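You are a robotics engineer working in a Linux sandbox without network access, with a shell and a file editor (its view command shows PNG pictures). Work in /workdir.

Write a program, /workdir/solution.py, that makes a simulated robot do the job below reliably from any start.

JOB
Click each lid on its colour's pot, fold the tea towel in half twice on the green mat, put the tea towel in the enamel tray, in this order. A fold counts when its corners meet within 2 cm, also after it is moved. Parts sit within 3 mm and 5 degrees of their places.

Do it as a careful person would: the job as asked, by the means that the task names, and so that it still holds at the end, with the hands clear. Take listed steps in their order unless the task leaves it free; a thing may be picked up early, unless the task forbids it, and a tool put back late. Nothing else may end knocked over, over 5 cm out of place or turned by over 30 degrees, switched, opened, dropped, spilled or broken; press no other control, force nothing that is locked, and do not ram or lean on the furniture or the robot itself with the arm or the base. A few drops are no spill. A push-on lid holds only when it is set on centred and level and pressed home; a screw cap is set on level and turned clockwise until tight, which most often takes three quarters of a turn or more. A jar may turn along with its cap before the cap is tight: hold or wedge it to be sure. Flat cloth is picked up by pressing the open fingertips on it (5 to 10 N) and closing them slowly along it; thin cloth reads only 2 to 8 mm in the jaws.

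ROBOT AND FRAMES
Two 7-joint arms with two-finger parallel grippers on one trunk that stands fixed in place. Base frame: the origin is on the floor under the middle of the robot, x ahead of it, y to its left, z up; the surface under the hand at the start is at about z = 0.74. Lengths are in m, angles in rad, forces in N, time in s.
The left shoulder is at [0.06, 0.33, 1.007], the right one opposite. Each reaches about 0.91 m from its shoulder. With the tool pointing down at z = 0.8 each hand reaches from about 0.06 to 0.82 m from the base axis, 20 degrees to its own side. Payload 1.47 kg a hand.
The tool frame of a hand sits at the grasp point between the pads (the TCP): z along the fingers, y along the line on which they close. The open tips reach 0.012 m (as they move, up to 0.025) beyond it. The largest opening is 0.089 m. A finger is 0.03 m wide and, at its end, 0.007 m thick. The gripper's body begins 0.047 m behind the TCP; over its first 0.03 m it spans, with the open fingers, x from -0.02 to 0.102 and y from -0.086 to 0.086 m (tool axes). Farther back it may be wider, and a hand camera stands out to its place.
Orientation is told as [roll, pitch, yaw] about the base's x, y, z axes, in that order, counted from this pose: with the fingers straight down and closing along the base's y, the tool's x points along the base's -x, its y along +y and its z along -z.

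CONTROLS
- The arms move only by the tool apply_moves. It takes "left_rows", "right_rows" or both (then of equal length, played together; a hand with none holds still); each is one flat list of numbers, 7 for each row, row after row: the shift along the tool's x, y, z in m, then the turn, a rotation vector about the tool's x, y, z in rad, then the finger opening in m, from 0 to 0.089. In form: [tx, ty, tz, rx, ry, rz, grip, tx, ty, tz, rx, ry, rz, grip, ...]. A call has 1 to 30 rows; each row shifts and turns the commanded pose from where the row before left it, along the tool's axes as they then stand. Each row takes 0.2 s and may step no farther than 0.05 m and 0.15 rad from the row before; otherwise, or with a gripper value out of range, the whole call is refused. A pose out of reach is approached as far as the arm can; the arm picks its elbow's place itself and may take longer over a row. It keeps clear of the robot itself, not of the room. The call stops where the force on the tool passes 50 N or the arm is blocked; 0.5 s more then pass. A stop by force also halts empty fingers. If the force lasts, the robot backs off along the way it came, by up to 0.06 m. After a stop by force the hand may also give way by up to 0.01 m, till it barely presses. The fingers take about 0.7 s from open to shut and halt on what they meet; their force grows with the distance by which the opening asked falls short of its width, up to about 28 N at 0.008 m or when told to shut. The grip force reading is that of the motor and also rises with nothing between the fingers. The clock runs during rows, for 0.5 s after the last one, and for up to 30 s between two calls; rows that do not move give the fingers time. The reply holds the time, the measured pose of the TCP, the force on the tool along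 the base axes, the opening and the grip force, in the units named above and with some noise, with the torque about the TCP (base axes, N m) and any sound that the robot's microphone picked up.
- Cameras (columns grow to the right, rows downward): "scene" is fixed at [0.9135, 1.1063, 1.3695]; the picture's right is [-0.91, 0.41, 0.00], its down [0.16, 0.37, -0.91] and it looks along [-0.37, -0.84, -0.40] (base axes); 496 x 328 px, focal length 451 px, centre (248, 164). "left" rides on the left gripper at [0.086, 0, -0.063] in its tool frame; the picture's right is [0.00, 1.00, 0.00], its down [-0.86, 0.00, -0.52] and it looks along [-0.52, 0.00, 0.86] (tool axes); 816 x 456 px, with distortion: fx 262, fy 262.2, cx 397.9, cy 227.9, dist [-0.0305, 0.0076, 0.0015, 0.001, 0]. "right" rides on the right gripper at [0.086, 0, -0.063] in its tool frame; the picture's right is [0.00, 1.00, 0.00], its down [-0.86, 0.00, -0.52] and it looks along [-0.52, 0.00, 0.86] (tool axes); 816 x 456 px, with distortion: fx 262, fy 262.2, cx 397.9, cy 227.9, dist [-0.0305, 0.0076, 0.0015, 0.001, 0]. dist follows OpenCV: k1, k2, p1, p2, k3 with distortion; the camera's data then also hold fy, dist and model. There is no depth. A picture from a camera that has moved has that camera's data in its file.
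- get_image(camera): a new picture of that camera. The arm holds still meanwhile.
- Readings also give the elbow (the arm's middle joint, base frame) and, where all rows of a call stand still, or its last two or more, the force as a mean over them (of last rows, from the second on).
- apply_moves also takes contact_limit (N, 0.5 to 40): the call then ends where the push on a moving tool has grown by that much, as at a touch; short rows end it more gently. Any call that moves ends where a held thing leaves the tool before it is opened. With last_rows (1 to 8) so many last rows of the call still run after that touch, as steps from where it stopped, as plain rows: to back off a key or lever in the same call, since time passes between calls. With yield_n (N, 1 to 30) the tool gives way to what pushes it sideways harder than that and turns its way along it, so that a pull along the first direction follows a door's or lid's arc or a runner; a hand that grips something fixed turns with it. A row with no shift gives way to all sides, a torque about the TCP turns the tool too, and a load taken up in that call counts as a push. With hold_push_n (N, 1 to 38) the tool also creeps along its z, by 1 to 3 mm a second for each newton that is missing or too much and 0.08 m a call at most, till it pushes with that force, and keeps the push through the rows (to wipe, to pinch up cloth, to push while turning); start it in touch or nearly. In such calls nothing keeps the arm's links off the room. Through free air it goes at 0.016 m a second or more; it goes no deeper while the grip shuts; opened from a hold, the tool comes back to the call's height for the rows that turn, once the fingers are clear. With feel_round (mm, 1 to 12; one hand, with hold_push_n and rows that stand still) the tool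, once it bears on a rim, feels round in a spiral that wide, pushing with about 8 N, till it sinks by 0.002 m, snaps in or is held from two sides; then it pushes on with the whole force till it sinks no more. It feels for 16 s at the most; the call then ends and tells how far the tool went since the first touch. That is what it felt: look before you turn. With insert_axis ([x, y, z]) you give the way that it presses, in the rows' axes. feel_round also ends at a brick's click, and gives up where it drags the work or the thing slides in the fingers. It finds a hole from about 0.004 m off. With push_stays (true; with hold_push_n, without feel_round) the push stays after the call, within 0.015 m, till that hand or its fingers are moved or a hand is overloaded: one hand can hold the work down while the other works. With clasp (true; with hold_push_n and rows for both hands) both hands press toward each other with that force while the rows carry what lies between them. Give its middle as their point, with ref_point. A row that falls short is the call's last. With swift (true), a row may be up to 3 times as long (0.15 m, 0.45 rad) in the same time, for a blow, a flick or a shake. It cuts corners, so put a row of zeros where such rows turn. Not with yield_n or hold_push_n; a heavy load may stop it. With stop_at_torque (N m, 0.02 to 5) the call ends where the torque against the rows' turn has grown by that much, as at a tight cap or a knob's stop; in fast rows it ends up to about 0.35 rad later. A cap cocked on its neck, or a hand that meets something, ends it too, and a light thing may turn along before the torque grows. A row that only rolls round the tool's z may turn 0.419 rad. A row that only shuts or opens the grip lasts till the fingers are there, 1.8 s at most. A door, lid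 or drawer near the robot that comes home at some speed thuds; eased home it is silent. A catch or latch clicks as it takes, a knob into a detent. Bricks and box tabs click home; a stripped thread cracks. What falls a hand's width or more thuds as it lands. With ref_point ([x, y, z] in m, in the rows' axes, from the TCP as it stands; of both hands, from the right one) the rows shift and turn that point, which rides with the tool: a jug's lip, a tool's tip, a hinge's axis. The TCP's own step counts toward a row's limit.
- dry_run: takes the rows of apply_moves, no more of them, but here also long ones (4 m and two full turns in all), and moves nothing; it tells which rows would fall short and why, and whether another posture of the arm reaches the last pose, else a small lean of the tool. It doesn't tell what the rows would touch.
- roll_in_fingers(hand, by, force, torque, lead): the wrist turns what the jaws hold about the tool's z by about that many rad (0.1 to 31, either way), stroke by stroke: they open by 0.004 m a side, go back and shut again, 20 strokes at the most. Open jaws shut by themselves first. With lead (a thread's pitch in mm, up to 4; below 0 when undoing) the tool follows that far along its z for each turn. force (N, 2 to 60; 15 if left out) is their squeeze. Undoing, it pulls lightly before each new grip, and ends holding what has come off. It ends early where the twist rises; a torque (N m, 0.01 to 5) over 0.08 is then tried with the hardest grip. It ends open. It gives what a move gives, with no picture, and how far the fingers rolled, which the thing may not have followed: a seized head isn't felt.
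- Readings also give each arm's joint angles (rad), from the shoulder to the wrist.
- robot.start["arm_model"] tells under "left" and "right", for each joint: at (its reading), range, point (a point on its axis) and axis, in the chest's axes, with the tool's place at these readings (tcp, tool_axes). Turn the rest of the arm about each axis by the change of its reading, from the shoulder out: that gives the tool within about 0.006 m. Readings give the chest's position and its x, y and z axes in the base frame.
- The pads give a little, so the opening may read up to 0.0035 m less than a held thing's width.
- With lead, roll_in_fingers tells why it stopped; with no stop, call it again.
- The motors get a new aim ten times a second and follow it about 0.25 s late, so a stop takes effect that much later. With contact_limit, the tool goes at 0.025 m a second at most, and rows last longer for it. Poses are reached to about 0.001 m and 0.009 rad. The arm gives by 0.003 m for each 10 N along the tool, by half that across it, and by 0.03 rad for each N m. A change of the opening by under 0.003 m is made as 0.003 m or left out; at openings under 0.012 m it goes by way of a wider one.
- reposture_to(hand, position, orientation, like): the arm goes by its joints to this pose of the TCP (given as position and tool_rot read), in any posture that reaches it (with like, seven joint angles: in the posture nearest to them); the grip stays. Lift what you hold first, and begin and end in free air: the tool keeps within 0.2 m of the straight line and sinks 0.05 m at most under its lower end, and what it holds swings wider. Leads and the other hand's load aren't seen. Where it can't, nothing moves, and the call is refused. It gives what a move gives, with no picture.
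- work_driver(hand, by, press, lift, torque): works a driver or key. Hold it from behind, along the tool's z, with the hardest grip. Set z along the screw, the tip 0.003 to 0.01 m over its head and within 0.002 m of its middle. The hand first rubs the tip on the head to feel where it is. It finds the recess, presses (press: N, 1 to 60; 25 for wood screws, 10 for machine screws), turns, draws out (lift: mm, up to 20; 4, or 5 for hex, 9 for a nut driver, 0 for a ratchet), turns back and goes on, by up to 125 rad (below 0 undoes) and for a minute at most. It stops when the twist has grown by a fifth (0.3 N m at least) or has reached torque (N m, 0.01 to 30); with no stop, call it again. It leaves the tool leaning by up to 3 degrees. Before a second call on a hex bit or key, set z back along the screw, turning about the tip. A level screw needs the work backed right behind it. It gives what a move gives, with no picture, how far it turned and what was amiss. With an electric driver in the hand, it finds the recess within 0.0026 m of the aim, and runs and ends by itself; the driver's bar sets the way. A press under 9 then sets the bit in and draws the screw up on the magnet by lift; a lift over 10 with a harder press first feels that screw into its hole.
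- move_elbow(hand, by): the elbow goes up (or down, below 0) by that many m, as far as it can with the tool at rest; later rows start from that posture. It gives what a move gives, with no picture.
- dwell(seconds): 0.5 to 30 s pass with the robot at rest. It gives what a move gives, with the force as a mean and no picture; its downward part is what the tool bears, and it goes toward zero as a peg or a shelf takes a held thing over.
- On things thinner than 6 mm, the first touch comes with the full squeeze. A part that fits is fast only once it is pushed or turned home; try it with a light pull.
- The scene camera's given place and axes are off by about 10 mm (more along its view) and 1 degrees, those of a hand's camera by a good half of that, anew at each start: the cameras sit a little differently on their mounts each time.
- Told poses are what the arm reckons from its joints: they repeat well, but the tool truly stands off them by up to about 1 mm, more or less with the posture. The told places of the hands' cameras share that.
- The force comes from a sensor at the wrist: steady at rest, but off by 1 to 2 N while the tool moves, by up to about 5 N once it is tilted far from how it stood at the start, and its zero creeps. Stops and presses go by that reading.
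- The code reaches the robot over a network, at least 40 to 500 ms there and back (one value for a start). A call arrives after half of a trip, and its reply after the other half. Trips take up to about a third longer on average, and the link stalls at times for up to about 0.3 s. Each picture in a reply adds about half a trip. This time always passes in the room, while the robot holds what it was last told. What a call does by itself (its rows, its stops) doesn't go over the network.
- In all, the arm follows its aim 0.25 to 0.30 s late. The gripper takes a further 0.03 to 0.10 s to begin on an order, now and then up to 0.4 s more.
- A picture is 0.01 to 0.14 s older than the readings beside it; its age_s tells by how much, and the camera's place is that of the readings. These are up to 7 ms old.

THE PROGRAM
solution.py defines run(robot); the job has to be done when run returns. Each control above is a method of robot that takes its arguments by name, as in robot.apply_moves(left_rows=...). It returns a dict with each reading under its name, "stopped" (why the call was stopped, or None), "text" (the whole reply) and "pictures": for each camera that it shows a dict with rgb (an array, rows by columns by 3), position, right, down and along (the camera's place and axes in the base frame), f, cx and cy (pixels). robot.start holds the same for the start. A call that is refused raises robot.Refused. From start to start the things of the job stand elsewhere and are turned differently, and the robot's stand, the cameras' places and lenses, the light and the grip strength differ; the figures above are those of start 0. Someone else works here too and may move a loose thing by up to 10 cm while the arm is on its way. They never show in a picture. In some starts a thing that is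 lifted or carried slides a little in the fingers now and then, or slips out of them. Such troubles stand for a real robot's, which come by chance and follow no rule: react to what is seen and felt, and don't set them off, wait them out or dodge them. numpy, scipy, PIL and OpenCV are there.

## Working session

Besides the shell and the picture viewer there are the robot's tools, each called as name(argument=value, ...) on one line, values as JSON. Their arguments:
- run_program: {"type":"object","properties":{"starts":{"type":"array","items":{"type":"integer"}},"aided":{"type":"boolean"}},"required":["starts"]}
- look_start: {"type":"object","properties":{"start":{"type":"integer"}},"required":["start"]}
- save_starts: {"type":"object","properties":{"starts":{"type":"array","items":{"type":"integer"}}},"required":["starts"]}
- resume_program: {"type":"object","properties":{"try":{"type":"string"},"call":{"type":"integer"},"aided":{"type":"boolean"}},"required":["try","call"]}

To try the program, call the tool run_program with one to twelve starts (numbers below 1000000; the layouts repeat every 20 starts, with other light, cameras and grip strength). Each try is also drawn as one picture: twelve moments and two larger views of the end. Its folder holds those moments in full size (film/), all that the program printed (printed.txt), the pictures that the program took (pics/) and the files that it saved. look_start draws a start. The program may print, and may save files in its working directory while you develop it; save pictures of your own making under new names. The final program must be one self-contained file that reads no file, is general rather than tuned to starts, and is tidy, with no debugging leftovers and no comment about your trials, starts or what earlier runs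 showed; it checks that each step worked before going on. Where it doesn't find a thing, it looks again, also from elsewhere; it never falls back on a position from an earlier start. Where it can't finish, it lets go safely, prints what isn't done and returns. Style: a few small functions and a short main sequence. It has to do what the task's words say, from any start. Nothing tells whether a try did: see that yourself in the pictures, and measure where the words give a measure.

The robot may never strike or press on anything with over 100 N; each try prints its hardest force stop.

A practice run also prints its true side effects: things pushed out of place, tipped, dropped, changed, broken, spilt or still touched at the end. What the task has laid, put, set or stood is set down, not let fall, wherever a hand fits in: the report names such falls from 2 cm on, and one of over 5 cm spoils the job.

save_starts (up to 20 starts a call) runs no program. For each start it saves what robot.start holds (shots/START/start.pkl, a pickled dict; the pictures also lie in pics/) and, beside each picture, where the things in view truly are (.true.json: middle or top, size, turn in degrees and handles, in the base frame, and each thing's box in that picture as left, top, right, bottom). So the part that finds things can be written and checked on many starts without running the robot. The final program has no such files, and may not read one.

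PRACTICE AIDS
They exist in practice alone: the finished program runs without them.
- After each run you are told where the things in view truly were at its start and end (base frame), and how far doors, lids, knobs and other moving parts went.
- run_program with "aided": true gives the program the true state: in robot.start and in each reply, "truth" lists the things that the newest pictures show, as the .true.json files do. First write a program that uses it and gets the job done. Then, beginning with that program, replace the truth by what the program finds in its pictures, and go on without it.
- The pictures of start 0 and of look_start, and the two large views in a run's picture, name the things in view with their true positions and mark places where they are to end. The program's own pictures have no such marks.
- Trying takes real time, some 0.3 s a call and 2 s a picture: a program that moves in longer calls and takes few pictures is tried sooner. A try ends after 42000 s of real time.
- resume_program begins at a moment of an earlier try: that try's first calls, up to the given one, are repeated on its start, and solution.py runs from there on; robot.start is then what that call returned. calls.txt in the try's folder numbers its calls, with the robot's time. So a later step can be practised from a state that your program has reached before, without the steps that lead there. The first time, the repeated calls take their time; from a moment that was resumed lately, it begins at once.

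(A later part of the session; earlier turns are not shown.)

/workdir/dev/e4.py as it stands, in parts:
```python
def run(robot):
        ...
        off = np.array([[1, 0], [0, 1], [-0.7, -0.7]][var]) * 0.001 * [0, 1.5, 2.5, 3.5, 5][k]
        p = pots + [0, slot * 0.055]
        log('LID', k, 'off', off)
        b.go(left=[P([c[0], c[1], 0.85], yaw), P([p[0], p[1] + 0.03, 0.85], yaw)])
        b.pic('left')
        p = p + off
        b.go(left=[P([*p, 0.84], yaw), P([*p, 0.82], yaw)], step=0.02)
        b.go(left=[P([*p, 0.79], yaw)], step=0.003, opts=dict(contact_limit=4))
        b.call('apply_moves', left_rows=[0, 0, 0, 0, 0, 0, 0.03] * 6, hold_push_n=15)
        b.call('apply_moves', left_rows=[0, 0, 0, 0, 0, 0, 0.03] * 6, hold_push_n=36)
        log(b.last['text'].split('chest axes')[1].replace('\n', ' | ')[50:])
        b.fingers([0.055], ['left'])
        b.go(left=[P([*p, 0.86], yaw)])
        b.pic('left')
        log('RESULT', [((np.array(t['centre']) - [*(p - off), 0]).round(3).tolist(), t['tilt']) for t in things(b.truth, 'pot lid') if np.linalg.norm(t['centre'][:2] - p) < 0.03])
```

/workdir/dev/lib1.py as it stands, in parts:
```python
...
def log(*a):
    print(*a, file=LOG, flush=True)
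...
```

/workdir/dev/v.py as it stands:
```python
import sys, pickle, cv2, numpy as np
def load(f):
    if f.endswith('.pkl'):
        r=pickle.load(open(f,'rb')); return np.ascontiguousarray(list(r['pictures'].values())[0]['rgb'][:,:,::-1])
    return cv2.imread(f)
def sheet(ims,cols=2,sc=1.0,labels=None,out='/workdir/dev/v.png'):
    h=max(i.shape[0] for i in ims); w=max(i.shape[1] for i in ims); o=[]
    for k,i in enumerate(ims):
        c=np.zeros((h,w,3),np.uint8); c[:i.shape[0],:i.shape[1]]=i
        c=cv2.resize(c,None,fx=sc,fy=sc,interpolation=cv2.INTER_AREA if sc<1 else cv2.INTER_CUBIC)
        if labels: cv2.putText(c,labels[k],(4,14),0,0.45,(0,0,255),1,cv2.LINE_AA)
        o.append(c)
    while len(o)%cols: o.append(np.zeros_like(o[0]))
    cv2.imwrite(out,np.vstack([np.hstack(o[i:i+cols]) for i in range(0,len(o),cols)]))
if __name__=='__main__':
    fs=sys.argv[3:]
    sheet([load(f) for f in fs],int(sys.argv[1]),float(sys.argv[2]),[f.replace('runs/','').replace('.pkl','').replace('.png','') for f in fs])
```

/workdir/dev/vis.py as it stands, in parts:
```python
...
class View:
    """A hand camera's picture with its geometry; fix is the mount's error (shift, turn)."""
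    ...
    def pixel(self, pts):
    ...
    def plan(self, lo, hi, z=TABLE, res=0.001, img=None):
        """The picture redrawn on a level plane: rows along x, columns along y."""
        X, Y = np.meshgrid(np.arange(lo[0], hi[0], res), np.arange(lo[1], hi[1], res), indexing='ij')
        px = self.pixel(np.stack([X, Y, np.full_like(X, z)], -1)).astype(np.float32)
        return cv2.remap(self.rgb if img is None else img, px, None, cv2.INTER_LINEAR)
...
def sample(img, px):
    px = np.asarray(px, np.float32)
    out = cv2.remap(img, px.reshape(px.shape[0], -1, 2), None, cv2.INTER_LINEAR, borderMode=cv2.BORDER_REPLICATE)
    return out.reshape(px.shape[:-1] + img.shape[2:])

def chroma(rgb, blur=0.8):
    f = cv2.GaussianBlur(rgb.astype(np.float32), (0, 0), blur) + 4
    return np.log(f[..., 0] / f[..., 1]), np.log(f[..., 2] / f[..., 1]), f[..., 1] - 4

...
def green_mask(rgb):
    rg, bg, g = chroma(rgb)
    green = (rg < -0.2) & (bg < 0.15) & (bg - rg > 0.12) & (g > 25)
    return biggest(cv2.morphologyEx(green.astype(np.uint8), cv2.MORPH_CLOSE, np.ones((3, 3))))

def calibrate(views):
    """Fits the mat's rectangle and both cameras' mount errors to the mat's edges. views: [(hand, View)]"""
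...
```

run_program(starts=[13,0,14,17], aided=true)

```text
start 13: the program ran to its end; ended at 99 s after 76 calls; force stops 0; side effects: none; picture: runs/005_start13/film.png
truly, at the start (base frame, m): pot lid middle [0.307, 0.208, 0.757], turned -90.0 degrees; pot lid middle [0.307, 0.393, 0.757], turned -90.0 degrees; pot lid middle [0.307, 0.147, 0.757], turned -90.0 degrees; pot lid middle [0.307, 0.27, 0.757], turned -90.0 degrees; pot lid middle [0.307, 0.332, 0.757], turned -90.0 degrees; tea towel middle [0.386, -0.353, 0.761], its own corners [[0.402, -0.308, 0.741], [0.438, -0.493, 0.745], [0.402, -0.431, 0.795], [0.298, -0.249, 0.741]], 24% lying open; green mat top [0.5, -0.22, 0.74], turned 90.0 degrees; enamel tray top [0.55, 0.27, 0.753], turned -90.0 degrees; finger paint set middle [0.385, 0.27, 0.769], turned -90.0 degrees; finger paint board middle [0.475, 0.27, 0.744], turned -90.0 degrees; enamel tray middle [0.55, 0.27, 0.761], turned -90.0 degrees; drying rack middle [0.58, 0.615, 0.754], turned -90.0 degrees
truly, at the end (base frame, m): pot lid middle [0.386, 0.38, 0.789], turned -87.0 degrees; pot lid middle [0.385, 0.325, 0.789], turned -91.0 degrees; pot lid middle [0.385, 0.268, 0.789], turned -89.0 degrees; pot lid middle [0.384, 0.213, 0.788], turned -90.0 degrees; pot lid middle [0.384, 0.157, 0.789], turned -88.0 degrees; tea towel middle [0.386, -0.353, 0.761], its own corners [[0.402, -0.308, 0.741], [0.438, -0.493, 0.745], [0.402, -0.431, 0.795], [0.298, -0.249, 0.741]], 24% lying open; green mat top [0.5, -0.22, 0.74], turned 90.0 degrees; enamel tray top [0.55, 0.27, 0.753], turned -90.0 degrees; finger paint set middle [0.385, 0.269, 0.769], turned -91.0 degrees; finger paint board middle [0.475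, 0.27, 0.744], turned -90.0 degrees; enamel tray middle [0.55, 0.27, 0.761], turned -90.0 degrees; drying rack middle [0.58, 0.615, 0.754], turned -90.0 degrees

start 0: the program ran to its end; ended at 101 s after 76 calls; force stops 0; side effects: none; picture: runs/005_start0/film.png
truly, at the start (base frame, m): pot lid middle [0.307, 0.209, 0.757], turned -90.0 degrees; pot lid middle [0.296, 0.409, 0.757], turned -54.0 degrees; pot lid middle [0.307, 0.147, 0.757], turned -90.0 degrees; pot lid middle [0.307, 0.27, 0.757], turned -90.0 degrees; pot lid middle [0.307, 0.332, 0.757], turned -90.0 degrees; tea towel middle [0.379, -0.346, 0.761], its own corners [[0.412, -0.306, 0.741], [0.424, -0.482, 0.745], [0.39, -0.353, 0.796], [0.312, -0.227, 0.741]], 25% lying open; green mat top [0.5, -0.22, 0.74], turned 90.0 degrees; enamel tray top [0.55, 0.27, 0.753], turned -90.0 degrees; finger paint set middle [0.385, 0.27, 0.769], turned -90.0 degrees; finger paint board middle [0.475, 0.27, 0.744], turned -90.0 degrees; enamel tray middle [0.55, 0.27, 0.761], turned -90.0 degrees
truly, at the end (base frame, m): pot lid middle [0.386, 0.38, 0.789], turned -85.0 degrees; pot lid middle [0.386, 0.325, 0.789], turned -62.0 degrees; pot lid middle [0.386, 0.268, 0.788], turned -91.0 degrees; pot lid middle [0.386, 0.212, 0.789], turned -88.0 degrees; pot lid middle [0.386, 0.156, 0.788], turned -101.0 degrees; tea towel middle [0.379, -0.346, 0.761], its own corners [[0.412, -0.306, 0.741], [0.424, -0.482, 0.745], [0.39, -0.353, 0.796], [0.312, -0.227, 0.741]], 25% lying open; green mat top [0.5, -0.22, 0.74], turned 90.0 degrees; enamel tray top [0.55, 0.27, 0.753], turned -90.0 degrees; finger paint set middle [0.386, 0.268, 0.769], turned -90.0 degrees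; finger paint board middle [0.475, 0.27, 0.744], turned -90.0 degrees; enamel tray middle [0.55, 0.27, 0.761], turned -90.0 degrees; drying rack middle [0.58, 0.615, 0.754], turned -90.0 degrees

start 14: the program ran to its end; ended at 113 s after 76 calls; force stops 0; side effects: none; picture: runs/005_start14/film.png
truly, at the start (base frame, m): pot lid middle [0.557, 0.259, 0.757], turned -90.0 degrees; pot lid middle [0.554, 0.477, 0.757], turned 95.0 degrees; pot lid middle [0.557, 0.197, 0.757], turned -90.0 degrees; pot lid middle [0.557, 0.32, 0.757], turned -90.0 degrees; pot lid middle [0.557, 0.382, 0.757], turned -90.0 degrees; tea towel middle [0.632, -0.327, 0.759], its own corners [[0.641, -0.278, 0.741], [0.734, -0.42, 0.744], [0.678, -0.372, 0.801], [0.515, -0.228, 0.741]], 30% lying open; green mat top [0.75, -0.17, 0.74], turned 90.0 degrees; enamel tray top [0.8, 0.32, 0.753], turned -90.0 degrees; finger paint set middle [0.635, 0.32, 0.769], turned -90.0 degrees
truly, at the end (base frame, m): pot lid middle [0.639, 0.435, 0.788], turned -91.0 degrees; pot lid middle [0.638, 0.379, 0.788], turned 99.0 degrees; pot lid middle [0.638, 0.323, 0.788], turned -90.0 degrees; pot lid middle [0.638, 0.267, 0.789], turned -92.0 degrees; pot lid middle [0.638, 0.214, 0.793], turned -94.0 degrees; tea towel middle [0.632, -0.327, 0.759], its own corners [[0.641, -0.278, 0.741], [0.734, -0.42, 0.744], [0.678, -0.372, 0.801], [0.515, -0.228, 0.741]], 30% lying open; green mat top [0.75, -0.17, 0.74], turned 90.0 degrees; enamel tray top [0.801, 0.32, 0.753], turned -90.0 degrees; finger paint set middle [0.638, 0.323, 0.769], turned -90.0 degrees; finger paint board middle [0.726, 0.32, 0.744], turned -90.0 degrees; enamel tray middle [0.801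, 0.32, 0.761], turned -90.0 degrees; drying rack middle [0.83, 0.665, 0.754], turned -90.0 degrees

start 17: the program ran to its end; ended at 98 s after 63 calls; force stops 0; side effects: none; picture: runs/005_start17/film.png
truly, at the start (base frame, m): pot lid middle [0.257, 0.208, 0.757], turned -90.0 degrees; pot lid middle [0.261, 0.44, 0.754], turned -105.0 degrees; pot lid middle [0.247, 0.117, 0.757], turned 129.0 degrees; pot lid middle [0.257, 0.27, 0.757], turned -90.0 degrees; pot lid middle [0.257, 0.332, 0.757], turned -90.0 degrees; tea towel middle [0.331, -0.399, 0.759], its own corners [[0.323, -0.362, 0.741], [0.451, -0.472, 0.743], [0.372, -0.424, 0.793], [0.21, -0.346, 0.741]], 25% lying open; green mat top [0.45, -0.22, 0.74], turned 90.0 degrees; enamel tray top [0.5, 0.27, 0.753], turned -90.0 degrees; drying rack middle [0.53, 0.615, 0.754], turned -90.0 degrees; enamel tray middle [0.5, 0.27, 0.761], turned -90.0 degrees
truly, at the end (base frame, m): pot lid middle [0.339, 0.38, 0.793], turned -89.0 degrees; pot lid middle [0.261, 0.44, 0.754], turned -105.0 degrees; pot lid middle [0.336, 0.27, 0.788], turned 128.0 degrees; pot lid middle [0.336, 0.214, 0.789], turned -86.0 degrees; pot lid middle [0.337, 0.158, 0.789], turned -90.0 degrees; tea towel middle [0.331, -0.399, 0.759], its own corners [[0.323, -0.362, 0.741], [0.451, -0.472, 0.743], [0.372, -0.424, 0.793], [0.21, -0.346, 0.741]], 25% lying open; green mat top [0.45, -0.22, 0.74], turned 90.0 degrees; enamel tray top [0.5, 0.27, 0.753], turned -90.0 degrees; finger paint set middle [0.336, 0.27, 0.769], turned -90.0 degrees; finger paint board middle [0.425, 0.27, 0.744], turned -90.0 degrees; enamel tray middle [0.5, 0.27, 0.761], turned -90.0 degrees
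```

```bash
cd /workdir; grep -A100 "^\[(" runs/005_start13/log.txt | grep -v -E "towel|get_image" | sed -E 's/ q\[[^]]*\]//g; s/apply_moves //; s/real [0-9.]+ //' | cut -c1-200 | head -36; grep -E "RESULT|LID" runs/005*/log.txt | cut -c9-
```

```text
[([0.307, 0.147, 0.757], 0), ([0.307, 0.208, 0.757], 0), ([0.307, 0.27, 0.757], 0), ([0.307, 0.332, 0.757], 0), ([0.307, 0.393, 0.757], 0)]
t=12.0 l [0.307, 0.147, 0.86, 1.569, -0.003, 0.0] F[0.0, 0.1, 0.0] gap 0.0601 0.2 
t=13.5 l [0.307, 0.147, 0.775, 1.571, -0.003, -0.0] F[-0.1, 0.2, 0.0] gap 0.0601 0.0 
t=14.6 l [0.307, 0.147, 0.775, 1.571, -0.003, -0.0] F[0.0, -0.1, 0.3] gap 0.0424 27.6 
LID 0 off [-0. -0.]
t=16.5 l [0.385, 0.301, 0.851, 1.571, 0.003, -0.002] F[0.2, -0.2, -0.1] gap 0.0424 27.9 
t=18.3 l [0.385, 0.269, 0.819, 1.571, 0.002, 0.0] F[-0.2, -0.1, 0.0] gap 0.0424 27.7 
t=20.2 l [0.385, 0.27, 0.807, 1.571, 0.003, 0.0] F[0.2, 0.1, 0.5] gap 0.0424 27.7 stopped in row 6 (left hand): the force on the tool changed by as much as was asked; the commanded pose now lies on th
t=22.1 l [0.386, 0.27, 0.806, 1.571, 0.007, 0.0] F[-4.5, 1.5, 15.5] gap 0.0424 28.3 
t=24.0 l [0.386, 0.269, 0.787, 1.57, 0.003, -0.0] F[-11.9, 1.8, 37.2] gap 0.042 28.1 
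7, -0.0003, 1.0]]
t=25.6 l [0.387, 0.27, 0.786, 1.571, 0.002, 0.0] F[-0.3, 0.0, -0.1] gap 0.0548 0.0 
t=26.9 l [0.383, 0.27, 0.847, 1.571, 0.003, 0.0] F[0.2, 0.0, 0.0] gap 0.0548 0.0 
RESULT [([0.001, 0.0, 0.789], 0)]
t=28.8 l [0.309, 0.208, 0.86, 1.571, -0.003, 0.005] F[-0.3, -0.1, -0.2] gap 0.0601 0.0 
t=31.2 l [0.306, 0.208, 0.774, 1.571, 0.002, 0.0] F[-0.3, 0.1, -0.3] gap 0.0601 0.0 
t=32.4 l [0.305, 0.208, 0.774, 1.571, -0.0, -0.0] F[0.1, -0.2, 0.5] gap 0.0424 28.0 
LID 1 off [-0.00105 -0.00105]
t=35.3 l [0.385, 0.409, 0.849, 1.571, 0.002, 0.0] F[0.0, 0.0, -0.2] gap 0.0424 28.1 
t=37.9 l [0.384, 0.379, 0.82, 1.571, 0.002, 0.0] F[-0.2, -0.3, -0.2] gap 0.0424 28.5 
t=39.3 l [0.384, 0.379, 0.814, 1.571, -0.0, -0.0] F[-0.2, -0.3, 0.4] gap 0.0424 28.7 stopped in row 4 (left hand): the force on the tool changed by as much as was asked; the commanded pose now lies on
t=41.2 l [0.386, 0.379, 0.809, 1.573, 0.002, -0.002] F[-3.0, 0.4, 14.4] gap 0.0424 28.0 
t=43.1 l [0.387, 0.38, 0.787, 1.573, 0.002, -0.002] F[-9.9, -0.5, 31.7] gap 0.042 27.3 
6, -0.0004, 1.0]]
t=44.8 l [0.387, 0.38, 0.786, 1.573, 0.002, -0.002] F[-0.1, -0.3, 0.0] gap 0.0548 0.0 
t=45.9 l [0.381, 0.379, 0.848, 1.572, -0.004, -0.0] F[-0.2, -0.2, 0.1] gap 0.0548 0.0 
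RESULT [([0.002, 0.002, 0.789], 0)]
t=47.2 l [0.307, 0.27, 0.86, 1.567, 0.0, 0.007] F[-0.2, 0.3, -0.1] gap 0.0596 0.1 
t=48.8 l [0.306, 0.269, 0.776, 1.567, -0.002, -0.005] F[0.3, -0.2, -0.1] gap 0.0596 0.1 
t=49.9 l [0.307, 0.27, 0.775, 1.576, -0.002, -0.005] F[0.2, 0.0, -0.3] gap 0.0424 27.5 
LID 2 off [-0.00175 -0.00175]
t=52.2 l [0.384, 0.244, 0.85, 1.567, -0.002, -0.005] F[0.3, 0.0, -0.2] gap 0.0424 28.3 
t=54.7 l [0.384, 0.213, 0.82, 1.569, 0.004, -0.0] F[-0.1, 0.2, 0.0] gap 0.0424 28.2 
t=56.1 l [0.384, 0.214, 0.815, 1.569, 0.004, -0.0] F[0.1, 0.1, 0.5] gap 0.0424 28.6 stopped in row 4 (left hand): the force on the tool changed by as much as was asked; the commanded pose now lies on 
t=58.0 l [0.386, 0.213, 0.807, 1.569, 0.005, -0.002] F[-4.5, 1.1, 15.4] gap 0.0424 28.2 
t=59.9 l [0.385, 0.212, 0.787, 1.567, 0.004, -0.002] F[-11.0, 2.5, 35.3] gap 0.042 28.1  heard: snap
_start0/log.txt:LID 0 off [-0. -0.]
_start0/log.txt:RESULT [([0.0, 0.0, 0.788], 0)]
_start0/log.txt:LID 1 off [-0.00105 -0.00105]
_start0/log.txt:RESULT [([0.0, 0.002, 0.789], 0)]
_start0/log.txt:LID 2 off [-0.00175 -0.00175]
_start0/log.txt:RESULT [([0.001, -0.002, 0.789], 0)]
_start0/log.txt:LID 3 off [-0.00245 -0.00245]
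_start0/log.txt:RESULT [([0.001, -0.003, 0.788], 0)]
_start0/log.txt:LID 4 off [-0.0035 -0.0035]
_start0/log.txt:RESULT [([0.001, 0.0, 0.789], 0)]
_start13/log.txt:LID 0 off [-0. -0.]
_start13/log.txt:RESULT [([0.001, 0.0, 0.789], 0)]
_start13/log.txt:LID 1 off [-0.00105 -0.00105]
_start13/log.txt:RESULT [([0.002, 0.002, 0.789], 0)]
_start13/log.txt:LID 2 off [-0.00175 -0.00175]
_start13/log.txt:RESULT [([-0.001, -0.001, 0.788], 0)]
_start13/log.txt:LID 3 off [-0.00245 -0.00245]
_start13/log.txt:RESULT [([-0.001, -0.003, 0.789], 0)]
_start13/log.txt:LID 4 off [-0.0035 -0.0035]
_start13/log.txt:RESULT [([0.0, 0.0, 0.789], 0)]
_start14/log.txt:LID 0 off [0. 0.]
_start14/log.txt:RESULT [([0.001, 0.001, 0.788], 0)]
_start14/log.txt:LID 1 off [0.     0.0015]
_start14/log.txt:RESULT [([0.002, 0.003, 0.788], 0)]
_start14/log.txt:LID 2 off [0.     0.0025]
_start14/log.txt:RESULT [([0.002, 0.001, 0.789], 0)]
_start14/log.txt:LID 3 off [0.     0.0035]
_start14/log.txt:RESULT [([0.003, 0.003, 0.793], 14)]
_start14/log.txt:LID 4 off [0.    0.005]
_start14/log.txt:RESULT [([0.003, 0.004, 0.788], 0)]
_start17/log.txt:LID 0 off [0. 0.]
_start17/log.txt:RESULT [([0.0, 0.0, 0.788], 0)]
_start17/log.txt:LID 1 off [0.0015 0.    ]
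_start17/log.txt:RESULT [([0.004, 0.0, 0.793], 14)]
_start17/log.txt:LID 2 off [0.0025 0.    ]
_start17/log.txt:RESULT [([0.001, -0.001, 0.789], 0)]
_start17/log.txt:LID 3 off [0.0035 0.    ]
_start17/log.txt:RESULT [([0.002, -0.002, 0.789], 0)]
```

```bash
cd /workdir; for s in 13 0 14 17; do echo == $s; awk '/^LID/{n=0; printf "\n%s: ", $2} /^apply/{n++; if(n>=3&&n<=5) print}' runs/005_start$s/log.txt | sed -E 's/apply_moves t=[0-9.]+ real [0-9.]+ l \[[-0-9.]+, [-0-9.]+, ([0-9.]+)[^]]*\]/\1/; s/ q\[[^]]*\]//; s/gap [0-9.]+ [0-9.]+//; s/stopped in row.*tool got//' | tr '\n' '|' | sed 's/||/\n/g' | tail -n +2; echo; done; grep -B5 "^LID 3" runs/005_start17/log.txt | cut -c1-250;  grep -A9 "^LID 1" runs/005_start17/log.txt | cut -c1-150
```

```text
== 13
0: 0.807 F[0.2, 0.1, 0.5]  |0.806 F[-4.5, 1.5, 15.5]  |0.787 F[-11.9, 1.8, 37.2]  
1: 0.814 F[-0.2, -0.3, 0.4]  |0.809 F[-3.0, 0.4, 14.4]  |0.787 F[-9.9, -0.5, 31.7]  
2: 0.815 F[0.1, 0.1, 0.5]  |0.807 F[-4.5, 1.1, 15.4]  |0.787 F[-11.0, 2.5, 35.3]   heard: snap
3: 0.815 F[0.1, 0.1, -0.5]  |0.807 F[-3.3, 3.7, 15.2]  |0.787 F[-10.1, 3.4, 34.8]  
4: 0.814 F[0.1, 0.2, 0.4]  |0.809 F[-1.7, 0.2, 13.9]  |0.787 F[-7.5, 2.6, 30.7]  |
== 0
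0: 0.807 F[-0.3, 0.1, 0.6]  |0.806 F[-6.6, 2.3, 16.1]   heard: snap|0.787 F[-11.8, 1.8, 31.5]  
1: 0.814 F[-0.2, -0.1, 0.1]  |0.81 F[-3.8, 0.5, 15.3]  |0.787 F[-3.6, 0.7, 19.0]  
2: 0.806 F[-0.2, 0.2, 1.5]  |0.805 F[-4.7, 2.0, 15.7]  |0.787 F[-17.6, 6.4, 44.8]  
3: 0.814 F[0.0, -0.3, 0.5]  |0.804 F[-1.1, 4.5, 10.2]   heard: snap|0.79 F[-6.0, 1.3, 24.1]  
4: 0.814 F[-0.5, -0.3, 1.1]  |0.808 F[1.7, -0.1, 10.1]  |0.796 F[-4.5, 3.3, 26.9]  |
== 14
0: 0.807 F[0.0, -0.1, 0.8]  |0.807 F[-5.8, -1.7, 14.4]  |0.787 F[-13.3, -1.9, 31.6]   heard: snap
1: 0.807 F[-0.1, 0.2, 0.6]  |0.806 F[-5.8, -0.6, 15.2]  |0.787 F[-9.7, -1.9, 31.0]   heard: snap
2: 0.808 F[0.5, -0.7, 0.6]  |0.808 F[-5.1, -1.1, 14.0]  |0.787 F[-11.9, -1.4, 32.9]  
3: 0.814 F[0.2, 0.2, 0.9]  |0.81 F[-4.5, 0.9, 14.9]  |0.787 F[-8.9, 0.0, 27.9]  
4: 0.813 F[-0.3, 0.1, 0.2]  |0.805 F[-4.1, -3.3, 14.9]  |0.787 F[-10.1, -2.0, 31.1]   heard: snap|
== 17
0: 0.807 F[0.0, 0.4, 1.0]  |0.807 F[-4.3, 0.4, 14.3]  |0.787 F[-8.2, 0.8, 23.6]   heard: snap
1: 0.815 F[-0.1, 0.1, 0.7]  |0.813 F[-2.9, -1.0, 14.6]  |0.794 F[-4.8, -1.2, 22.2]  
2: 0.815 F[-0.2, 0.3, 1.2]  |0.813 F[-3.8, 2.2, 14.9]  |0.794 F[-7.3, 0.4, 24.0]  
3: 0.815 F[-0.1, 0.2, 0.1]  |0.813 F[-1.6, 1.2, 13.8]  |0.802 F[-5.5, 0.6, 17.5]  |
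apply_moves t=79.0 real 5.1 l [0.257, 0.331, 0.86, 1.571, -0.0, -0.0] F[0.1, 0.0, 0.0] gap 0.0595 0.1 q[0.6, -1.1, -0.7, 3.0, -0.6, 1.2, -1.1] 
get_image t=79.0 real 2.7 
  towel [[0.323, -0.362, 0.741], [0.451, -0.472, 0.743], [0.372, -0.424, 0.793], [0.21, -0.346, 0.741]] 0.804 0.25
apply_moves t=81.2 real 5.9 l [0.258, 0.333, 0.775, 1.571, -0.003, 0.002] F[-0.1, 0.1, 0.2] gap 0.0595 0.1 q[0.5, -0.7, -0.9, 3.1, -0.9, 0.7, -1.0] 
apply_moves t=82.8 real 7.4 l [0.258, 0.333, 0.775, 1.571, -0.002, 0.002] F[-0.1, 0.1, 0.5] gap 0.0424 27.6 q[0.5, -0.7, -0.9, 3.1, -0.9, 0.7, -1.0] 
LID 3 off [0.0035 0.    ]
LID 1 off [0.0015 0.    ]
apply_moves t=44.0 real 14.0 l [0.335, 0.409, 0.851, 1.574, 0.002, 0.0] F[0.1, 0.0, -0.1] gap 0.0424 27.8 q[0.7, -0.8, -1.0, 2.8, -0.8, 1.0, -1.3] 
get_image t=44.0 real 3.9 
  towel [[0.323, -0.362, 0.741], [0.451, -0.472, 0.743], [0.372, -0.424, 0.793], [0.21, -0.346, 0.741]] 0.804 0.25
apply_moves t=46.5 real 8.5 l [0.336, 0.38, 0.819, 1.573, 0.002, -0.002] F[-0.1, 0.0, 0.0] gap 0.0424 28.3 q[0.7, -0.6, -1.0, 2.8, -0.8, 0.8, -1.2] 
apply_moves t=48.2 real 6.1 l [0.337, 0.38, 0.815, 1.574, 0.002, 0.0] F[-0.1, 0.1, 0.7] gap 0.0424 28.3 q[0.8, -0.6, -1.1, 2.8, -0.8, 0.8, -1.2] stopp
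apply_moves t=50.4 real 11.4 l [0.338, 0.379, 0.813, 1.574, -0.002, -0.0] F[-2.9, -1.0, 14.6] gap 0.0428 27.3 q[0.8, -0.6, -1.1, 2.8, -0.8, 0.8, -1.2]
apply_moves t=52.6 real 12.7 l [0.339, 0.38, 0.794, 1.574, 0.005, -0.002] F[-4.8, -1.2, 22.2] gap 0.0444 28.1 q[0.8, -0.5, -1.2, 2.9, -0.8, 0.7, -1.2]
4, -0.0003, 1.0]]
apply_moves t=55.2 real 10.0 l [0.338, 0.381, 0.795, 1.567, -0.002, -0.002] F[0.0, 0.3, 0.1] gap 0.0548 0.0 q[0.8, -0.5, -1.2, 2.8, -0.8, 0.7, -1.2] 
```

```bash
cd /workdir; cat > dev/t_col.py <<'E'
import sys,glob,pickle,time,json; sys.path.insert(0,'dev')
from vis import *; from v import *
ims=[]
for s in range(20):
    st=pickle.load(open(f'shots/{s}/start.pkl','rb'))
    v=View(st['pictures']['left'])
    T=json.load(open(f'shots/{s}/pics/000_scene.true.json'))['things']
    mat=np.array([t for t in T if t['name']=='green mat'][0]['top'])
    L=sorted([t['centre'] for t in T if t['name']=='pot lid'],key=lambda c:c[1])
    rg,bg,g=chroma(v.rgb); F=np.dstack([rg,bg,g])
    def col(p,r=0.008):
        P=np.array(p)+np.c_[np.random.uniform(-r,r,(200,2)),np.zeros(200)]
        px=v.pixel(P)
        if (px<0).any() or (px[:,0]>815).any(): return np.full(3,np.nan)
        return np.median(sample(F,px[None])[0],0)
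    board=col(mat+[-0.158,0.49,0.009],0.008)
    f=lambda c:'%5.2f %5.2f %3.0f|'%(c[0]-board[0],c[1]-board[1],c[2])
    print('%2d %5.2f %5.2f %3.0f ||'%(s,*board),*[f(col(np.array(c)+[0,0,0.008])) for c in L],f(col(mat+[-0.15,0.73,0],0.03)),f(col(mat+[0,0.2,0],0.05)),f(col(mat+[0.05,0.49,0.01],0.05)))
print('board || pink black green red white table mat tray')
E
python3 dev/t_col.py
```

```text
 0  0.17 -0.22  95 ||  0.11  0.45 161| -0.21  0.29  73| -0.65 -0.15 145|  0.59  0.23  92| -0.20  0.22 254| -0.04 -0.01 176| -0.67  0.12  90| -0.22  0.25 242|
 1  0.26 -0.32  95 ||  0.06  0.46 170| -0.22  0.28  63| -0.74 -0.22 141|  0.71  0.24  70| -0.26  0.31 253| -0.06  0.02 157| -0.67  0.10 115| -0.26  0.29 243|
 2  0.36 -0.39  87 ||   nan   nan nan|   nan   nan nan|   nan   nan nan|   nan   nan nan|   nan   nan nan| -0.05 -0.00 162| -0.66  0.13  99| -0.33  0.29 248|
 3  0.23 -0.28  84 ||  0.13  0.49 125| -0.22  0.30  56| -0.71 -0.16 108|  0.75  0.26  61| -0.20  0.24 212| -0.02 -0.03 130| -0.67  0.12  73| -0.22  0.28 218|
 4  0.23 -0.28  83 ||   nan   nan nan|   nan   nan nan|   nan   nan nan|   nan   nan nan|   nan   nan nan| -0.04 -0.04 151| -0.69  0.13  83| -0.25  0.28 225|
 5  0.30 -0.37  95 ||  0.09  0.51 156| -0.26  0.35  73| -0.81 -0.22 155|  0.80  0.26  81| -0.30  0.37 254| -0.06 -0.01 163| -0.67  0.12 106| -0.28  0.33 230|
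 6  0.18 -0.39 107 ||  0.20  0.54 170| -0.13  0.36  57| -0.76 -0.22 141|  0.95  0.31  70| -0.18  0.39 255|  0.06 -0.01 168| -0.57  0.19 116| -0.15  0.34  80|
 7  0.25 -0.39 100 ||  0.06  0.51 153| -0.23  0.33  52| -0.87 -0.28 135|  0.89  0.25  62| -0.29  0.34 239| -0.11  0.04 197| -0.68  0.13 108| -0.27  0.33 235|
 8  0.27 -0.38  74 ||   nan   nan nan| -0.22  0.29  51| -0.77 -0.21 108|  0.80  0.26  58| -0.22  0.28 221| -0.04 -0.03 144|   nan   nan nan| -0.24  0.30 210|
 9  0.24 -0.34  97 ||  0.09  0.53 127| -0.23  0.31  68| -0.70 -0.13 130|  0.63  0.28  72| -0.24  0.29 241| -0.04 -0.02 170| -0.68  0.12 136| -0.24  0.34 254|
10  0.24 -0.27  82 ||  0.09  0.47 148| -0.23  0.30  61| -0.70 -0.15 127|  0.66  0.26  74| -0.23  0.25 226| -0.02 -0.04 121| -0.67  0.12  98| -0.24  0.28 208|
11  0.22 -0.29  98 ||   nan   nan nan| -0.22  0.30  95| -0.65 -0.11 143|  0.72  0.26  77|   nan   nan nan| -0.03 -0.04 164| -0.67  0.13  93| -0.23  0.27 253|
12  0.27 -0.32  78 ||  0.12  0.50 123| -0.23  0.30  57|   nan   nan nan|  0.64  0.26  73|   nan   nan nan| -0.04 -0.02 153| -0.67  0.12  86| -0.24  0.29 226|
13  0.29 -0.36  93 ||   nan   nan nan|   nan   nan nan|   nan   nan nan|   nan   nan nan|   nan   nan nan|   nan   nan nan| -0.67  0.16  90| -0.24  0.31 240|
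14  0.05 -0.43  95 ||  0.31  0.58 169| -0.00  0.38  62| -0.57 -0.14 137|  0.98  0.33  72| -0.05  0.36 255|  0.18  0.04 162| -0.45  0.21 117| -0.03  0.37 248|
15  0.21 -0.30  80 ||  0.12  0.49 137| -0.24  0.31  54| -0.71 -0.14 114|  0.67  0.27  69| -0.21  0.25 190| -0.04 -0.03 138| -0.67  0.13 106| -0.24  0.28 226|
16  0.21 -0.27  72 ||  0.12  0.47 135| -0.23  0.30  63| -0.62 -0.07 115|  0.62  0.26  73| -0.20  0.23 239| -0.03 -0.04 170| -0.65  0.11  89| -0.23  0.26 248|
17  0.29 -0.34  77 ||   nan   nan nan|   nan   nan nan| -0.89 -0.25  98|  0.93  0.29  44| -0.25  0.28 221| -0.04 -0.03 132|   nan   nan nan| -0.26  0.31 199|
18  0.21 -0.22  73 ||  0.13  0.48 125| -0.23  0.29  73| -0.65 -0.11 116|  0.64  0.25  70|   nan   nan nan| -0.02 -0.06 127| -0.68  0.11  73| -0.24  0.26 217|
19  0.21 -0.31  92 ||  0.11  0.52 136| -0.24  0.35  76| -0.65 -0.05 139|  0.70  0.30  76| -0.21  0.27 254| -0.04 -0.02 170| -0.67  0.12  88| -0.23  0.29 238|
board || pink black green red white table mat tray
```

```bash
cd /workdir; python3 dev/v.py 3 0.7 runs/005_start0/shot{02,04,06,07,08,09,10,11,12}*.pkl
```

```text
(no output)
```

View /workdir/dev/v.png

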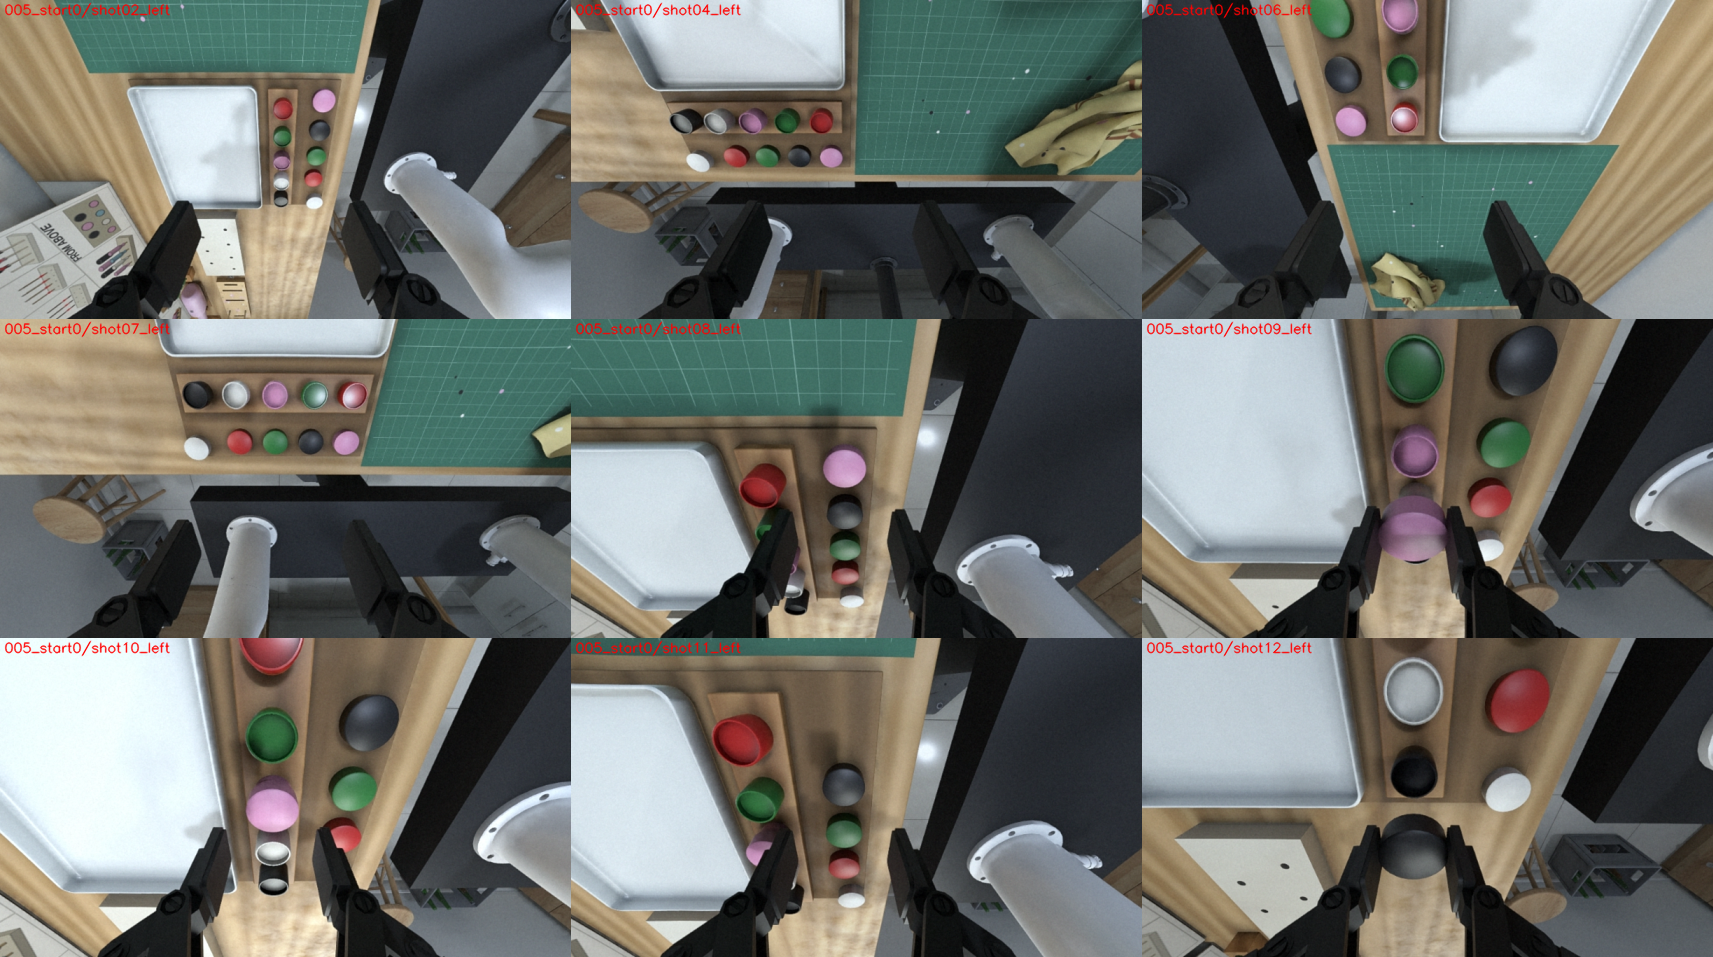

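```bash
cd /workdir; cat > dev/vis2.py <<'E'
from vis import *
# log(red/green), log(blue/green) under white light
TINTS = {'wood': (0.21, -0.31), 'mat': (-0.44, -0.17), 'plain': (0.0, 0.0), 'pink': (0.33, 0.2),
         'green': (-0.48, -0.47), 'red': (0.85, -0.03)}
NAMES = list(TINTS)
LID = (0.021, 0.016, 0.757)
POT = (0.018, 0.028, 0.775)
def white_point(view):
    rg, bg, g = chroma(view.rgb)
    m = green_mask(view.rgb)
    return np.array([np.median(rg[m]), np.median(bg[m])]) - TINTS['mat']
def classify(view, white):
    rg, bg, g = chroma(view.rgb)
    d = [np.hypot(rg - white[0] - a, bg - white[1] - b) for a, b in TINTS.values()]
    lab = np.argmin(d, 0)
    lab[(g < 35) & (np.hypot(rg - white[0], bg - white[1]) < 0.3)] = NAMES.index('plain')
    return lab.astype(np.uint8), g
def colour_mask(view, colour):
    if colour == 'white': return (view.lab == 2) & (view.g > 85)
    if colour == 'black': return (view.lab == 2) & (view.g < 135)
    return view.lab == NAMES.index(colour)
def disc(r, res):
    k = np.arange(-int(0.036 / res), int(0.036 / res) + 1) * res
    return (np.hypot(*np.meshgrid(k, k)) < r).astype(np.float32)
def spots(view, colour, lo, hi):
    res = 0.002
    own = view.plan(lo, hi, 0.77, res, colour_mask(view, colour).astype(np.float32))
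    inner, ring = disc(0.017, res), disc(0.035, res) - disc(0.027, res)
    score = cv2.filter2D(own, -1, inner / inner.sum() - 1.5 * ring / ring.sum())
    out = []
    while score.max() > 0.3 and len(out) < 6:
        i, j = np.unravel_index(score.argmax(), score.shape)
        out.append((lo + np.array([i, j]) * res, score[i, j]))
        cv2.circle(score, (int(j), int(i)), 18, 0, -1)
    return out
RING = np.c_[np.cos(np.arange(96) * np.pi / 48), np.sin(np.arange(96) * np.pi / 48)]
def rims(x, shape):
    r, h, _ = shape
    pts = np.vstack([np.c_[RING * r, np.full(96, s * h / 2)] for s in (1, -1)])
    return Rot.from_rotvec([x[3], x[4], 0]).apply(pts) + x[:3]
def outline_edges(view, pts, colour, span):
    n = RING[::2]
    px = view.pixel(pts)
    at = px[np.argmax(px @ n.T, 0)]
    s = np.arange(-span - 2.5, span + 2.6, 0.5)
    line = at[:, None] + s[:, None] * n[:, None]
    prof = sample(view.rgb.astype(np.float32), line)
    own = sample(colour_mask(view, colour).astype(np.float32), line)
    back = sample((view.lab < 2).astype(np.float32), line)
    grad = np.linalg.norm(prof[:, 6:-4] - prof[:, 4:-6], axis=2)
    fit = grad * own[:, :-10] * back[:, 10:]
    k = fit.argmax(1)
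    w = np.maximum(grad - 0.5 * grad[np.arange(len(k)), k][:, None], 0) * (np.abs(np.arange(grad.shape[1]) - k[:, None]) <= 3)
    off = (w * s[5:-5]).sum(1) / np.maximum(w.sum(1), 1e-6)
    h, wd = view.lab.shape
    ok = (fit.max(1) > 5) & (np.abs(at - [wd / 2, h / 2]) < [wd / 2 - 4, h / 2 - 4]).all(1)
    return n[ok], ((at * n).sum(1) + off)[ok]
def fit_round(views, colour, shape, x, free):
    x0 = np.array(x, float); x = x0.copy()
    sigma = np.array([1, 1, 0.01, 0.5, 0.5]) * free
    for span, scale in ((0.009, 2), (0.005, 1), (0.002, 0.5)):
        edges = [outline_edges(v, rims(x, shape), colour, np.ceil(span * v.K[0, 0] / np.linalg.norm(v.p - x[:3]))) for v in views]
        def misfit(u):
            pts = rims(x0 + u * sigma, shape)
            return np.concatenate([(v.pixel(pts) @ n.T).max(0) - d for v, (n, d) in zip(views, edges)])
        def cost(u):
            r = misfit(u) / scale
            return np.r_[np.sign(r) * np.sqrt(np.log1p(r * r)), u]
        u = least_squares(cost, (x - x0) / np.maximum(sigma, 1e-9), x_scale=[0.002, 0.002, 0.3, 0.3, 0.3], max_nfev=12).x
        x = x0 + u * sigma
    r = misfit(u)
    return x, np.sum(np.abs(r) < 0.7) / (48 * len(views)), (np.median(r) if len(r) else 0)
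E
cat > dev/t_lid.py <<'E'
import sys,glob,pickle,time,json; sys.path.insert(0,'dev')
from vis2 import *
np.set_printoptions(precision=1,suppress=True,linewidth=200,sign=' ')
for d in sorted(glob.glob('runs/005*'))+sorted(glob.glob('runs/003*')):
    s=int(d.split('start')[1]); st=pickle.load(open(f'shots/{s}/start.pkl','rb'))
    V=[(h,View(st['pictures'][h])) for h in('left','right')]
    for f in sorted(glob.glob(d+'/shot*.pkl'))[:7]:
        r=pickle.load(open(f,'rb')); h=f.split('_')[-1][:-4]; V.append((h,View(r['pictures'][h])))
    T=r['truth']; mat=np.array([t for t in T if t['name']=='green mat'][0]['top'])
    L=sorted([t for t in T if t['name']=='pot lid'],key=lambda t:t['centre'][1])
    x,r=calibrate(V)
    LV=[v for h,v in V if h=='left']; white=white_point(max(LV,key=lambda v:green_mask(v.rgb).sum()))
    for v in LV: v.lab,v.g=classify(v,white)
    print(d,'mat',(x[12:14]-mat[:2])*1e3,x[:6]*1e3)
    t0=time.time()
    for colour,lid,slot in zip(('pink','black','green','red','white'),L,(0,2,-1,-2,1)):
        pot=mat[:2]+[-0.115,0.49+slot*0.055]
        sp=spots(LV[-1],colour,mat[:2]+[-0.3,0.2],mat[:2]+[0.1,0.8]) if '005' in d else []
        a,qa,ma=fit_round(LV[1:],colour,LID,[*(np.array(lid['centre'][:2])+0.003),0.757,0,0],np.ones(5))
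        b,qb,mb=fit_round(LV[1:],colour,POT,[*(pot+0.003),0.775,0,0],np.array([1,1,1,0,0]))
        print('  %5s lid'%colour,(a[:3]-lid['centre'])*1e3,'tilt %2.0f/%2d q%.2f %.1f'%(np.degrees(np.hypot(*a[3:])),lid['tilt'],qa,ma),'pot',(b[:3]-[*pot,0.775])*1e3,'q%.2f %.1f'%(qb,mb),['%.2f'%q for _,q in sp])
print(time.time()-t0)
E
python3 dev/t_lid.py | head -54
```

```text
runs/005_start0 mat [ 0.6  0.1] [ 3.1  0.1 -1.8 -3.7 17.9 -7.2]
   pink lid [-1.  -0.8  0.1] tilt  4/ 0 q0.78 0.2 pot [-1.4  0.1 -2.9] q0.50 0.6 ['1.00', '1.00', '0.49']
  black lid [-1.9 -1.4 -0.8] tilt 17/ 0 q0.72 0.1 pot [-2.4  2.2 -3.5] q0.32 0.2 ['1.00', '1.00', '0.50', '0.49', '0.46', '0.39']
  green lid [-3.6  0.5 -2.7] tilt 16/ 0 q0.54 0.3 pot [-1.5 -1.8 -2.8] q0.43 0.6 ['0.93']
    red lid [-2.4 -0.9 -0.5] tilt  3/ 0 q0.68 0.1 pot [-2.3 -2.3 -5.2] q0.45 0.6 ['1.00', '0.31']
  white lid [-7.   4.9 -5. ] tilt 24/ 0 q0.41 0.2 pot [-2.2  1.5 -2.1] q0.41 0.4 ['1.00', '1.00', '0.65', '0.63', '0.60', '0.57']
runs/005_start13 mat [-0.2 -1.5] [ -0.9  -2.4  -8.  -10.1  10.1   3.5]
   pink lid [ 1.  -0.7  0.2] tilt 16/ 0 q0.55 0.3 pot [ 0.3 -0.8 -2.2] q0.40 0.3 ['1.00', '1.00', '0.48']
  black lid [ 1.6 -1.6  0.4] tilt 14/ 0 q0.53 0.3 pot [ 0.3  0.8 -4.9] q0.24 0.1 ['1.00', '0.99', '0.62', '0.49']
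  green lid [ 0.7 -1.3 -1.2] tilt 12/ 0 q0.43 0.3 pot [ 0.6 -4.1 -2.5] q0.39 0.6 ['1.00', '0.39']
    red lid [-0.2 -0.8 -3. ] tilt  3/ 0 q0.47 0.1 pot [ 1.  -3.5 -4.3] q0.40 1.0 ['1.00', '0.45']
  white lid [-0.5  1.   1.5] tilt 29/ 0 q0.27 1.1 pot [-0.1  0.5 -2.4] q0.39 0.1 ['1.00', '1.00', '0.61', '0.56', '0.55', '0.51']
runs/005_start14 mat [ 0.1 -0.4] [ 2.8 -3.1 -4.1 -6.8  3.2 -1.3]
   pink lid [ 0.3  2.3  1.4] tilt  3/ 0 q0.67 0.0 pot [ 1.1  3.4 -1.7] q0.34 0.6 ['1.00', '1.00', '0.47']
  black lid [-0.2  2.1  1.7] tilt 21/ 0 q0.62 0.1 pot [ 1.4  2.3  3. ] q0.30 0.2 ['1.00', '1.00', '0.69', '0.49', '0.47', '0.43']
  green lid [-1.3  4.4 -1.4] tilt 17/ 0 q0.52 0.3 pot [ 0.7  1.4 -2.1] q0.39 0.7 ['0.89']
    red lid [ 1.   1.9  3.1] tilt  3/ 0 q0.70 0.2 pot [-0.4 -0.2 -3.2] q0.43 0.7 ['1.00']
  white lid [-4.1 10.2 -2.8] tilt 24/ 0 q0.44 0.3 pot [ 0.9  3.3  0. ] q0.33 0.2 ['1.00', '1.00', '0.70', '0.62', '0.62', '0.42']
runs/005_start17 mat [-1.6  2.4] [-2.1  2.8 -2.3  3.  -5.8 13.4]
   pink lid [-1.4  1.4 -1.3] tilt  2/ 0 q0.83 0.1 pot [-1.5  1.6 -3.3] q0.49 0.5 ['1.00', '1.00', '0.44']
  black lid [-1.5  1.6 -1.6] tilt  5/ 0 q0.89 0.1 pot [-1.7  2.7 -3.6] q0.34 0.1 ['1.00', '0.99', '0.56', '0.40', '0.36']
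  green lid [-1.8  1.5 -1.9] tilt  1/ 0 q0.77 0.2 pot [-1.7 -0.2 -4.8] q0.42 0.7 ['0.93']
    red lid [-1.8  1.1 -1.7] tilt  2/ 0 q0.70 0.1 pot [-2.3 -0.7 -7. ] q0.42 0.7 ['1.00', '0.36']
  white lid [-1.5  0.6 -0.9] tilt 19/19 q0.65 0.0 pot [-1.7  2.4 -1.3] q0.48 0.2 ['1.00', '0.99', '0.66', '0.60', '0.58', '0.36']
runs/003_start1 mat [ 0.7 -0.8] [ -6.7  -0.2   1.4   3.6  13.  -11.4]
   pink lid [-0.3 -0.5 -0.4] tilt 18/18 q0.53 -0.0 pot [-0.4  1.   0.4] q0.43 0.6 []
  black lid [-0.8  0.8  0.4] tilt 11/ 0 q0.55 -0.1 pot [-1.5  4.6 -2.6] q0.40 0.3 []
  green lid [-1.   0.5 -0.2] tilt  9/ 0 q0.63 0.0 pot [ 0.5 -1.1 -2.7] q0.42 0.8 []
    red lid [-1.6  1.  -0.6] tilt  4/ 0 q0.47 0.2 pot [ 0.6 -1.4 -0.9] q0.49 0.4 []
  white lid [-1.4  1.6 -0.1] tilt 22/20 q0.42 0.1 pot [-1.1  2.6 -1.2] q0.54 0.2 []
runs/003_start12 mat [-1.6  0.4] [ -2.9  -7.2   8.6 -21.9   5.1  -7.1]
   pink lid [-3.  -5.9 -6.2] tilt 16/19 q0.33 -0.1 pot [-1.2 -1.4 -9.5] q0.50 0.1 []
  black lid [-2.4 -2.5 -9.7] tilt 15/ 0 q0.64 -0.1 pot [ -2.3   4.6 -11.7] q0.40 0.4 []
  green lid [ -3.8  -2.1 -10.3] tilt 19/19 q0.78 -0.1 pot [ -0.7  -4.8 -10.9] q0.51 0.5 []
    red lid [-4.  -0.  -9.9] tilt  6/ 0 q0.61 0.1 pot [ 0.5 -7.8 -9. ] q0.46 0.1 []
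  white lid [-3.6  0.7 -6.1] tilt 15/17 q0.69 -0.1 pot [-1.7  2.  -9.9] q0.54 0.0 []
runs/003_start14 mat [ 0.8  0.7] [ 0.9 -5.7 -4.5 -8.3  7.8 -5.6]
   pink lid [-0.7 -0.4 -2.5] tilt  3/ 0 q0.60 -0.2 pot [ 1.   2.6 -3.4] q0.48 0.5 []
  black lid [ 0.   0.4 -0.3] tilt  9/ 0 q0.63 -0.0 pot [ 0.5  7.1 -4.1] q0.42 0.3 []
  green lid [-0.5  2.2 -2.8] tilt  3/ 0 q0.57 -0.2 pot [ 1.3  0.5 -4.7] q0.47 0.7 []
    red lid [-1.1  3.3 -3. ] tilt  1/ 0 q0.62 -0.1 pot [ 1.4 -2.2 -4. ] q0.59 0.3 []
  white lid [-2.   6.  -2.6] tilt  9/ 0 q0.33 0.3 pot [ 1.   5.2 -2.4] q0.57 0.2 []
runs/003_start17 mat [-2.6  1.4] [-7.1  1.   0.6 -3.2 -1.5 10.9]
   pink lid [ 2.5  1.2 -0.5] tilt 14/ 0 q0.12 -0.3 pot [ 2.9  3.9 -6.8] q0.40 0.4 []
  black lid [ 2.1  3.2 -6.9] tilt  7/ 0 q0.63 0.0 pot [ 1.7  6.4 -7.4] q0.35 0.5 []
  green lid [ 2.   3.1 -5.3] tilt  6/ 0 q0.59 -0.0 pot [ 2.5  2.4 -9.1] q0.31 0.6 []
    red lid [ 1.6  3.5 -5.7] tilt  1/ 0 q0.60 0.0 pot [ 3.4  0.7 -8. ] q0.38 0.4 []
  white lid [ 1.6  2.7 -2.9] tilt 19/19 q0.54 0.0 pot [ 2.2  4.8 -5.1] q0.34 0.1 []
runs/003_start18 mat [-0.6 -0.3] [  1.    1.4  -1.9 -20.5   6.8  -4.3]
   pink lid [ 1.4  0.8 -0.8] tilt 23/22 q0.67 0.1 pot [ 2.3 -0.7 -1.4] q0.41 0.9 []
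  black lid [ 2.2  0.7 -0.3] tilt  3/ 0 q0.83 0.1 pot [ 3.   0.8 -2.7] q0.46 0.7 []
  green lid [ 2.3 -0.2 -0.5] tilt  3/ 0 q0.94 0.2 pot [ 2.  -0.3 -2. ] q0.49 0.5 []
    red lid [ 2.8 -1.2 -0.4] tilt  4/ 0 q0.87 0.2 pot [ 1.5 -1.7 -3.1] q0.56 0.5 []
  white lid [ 3.9 -1.5 -0.6] tilt 17/14 q0.69 0.1 pot [ 2.3  0.1 -1.3] q0.56 0.5 []
```

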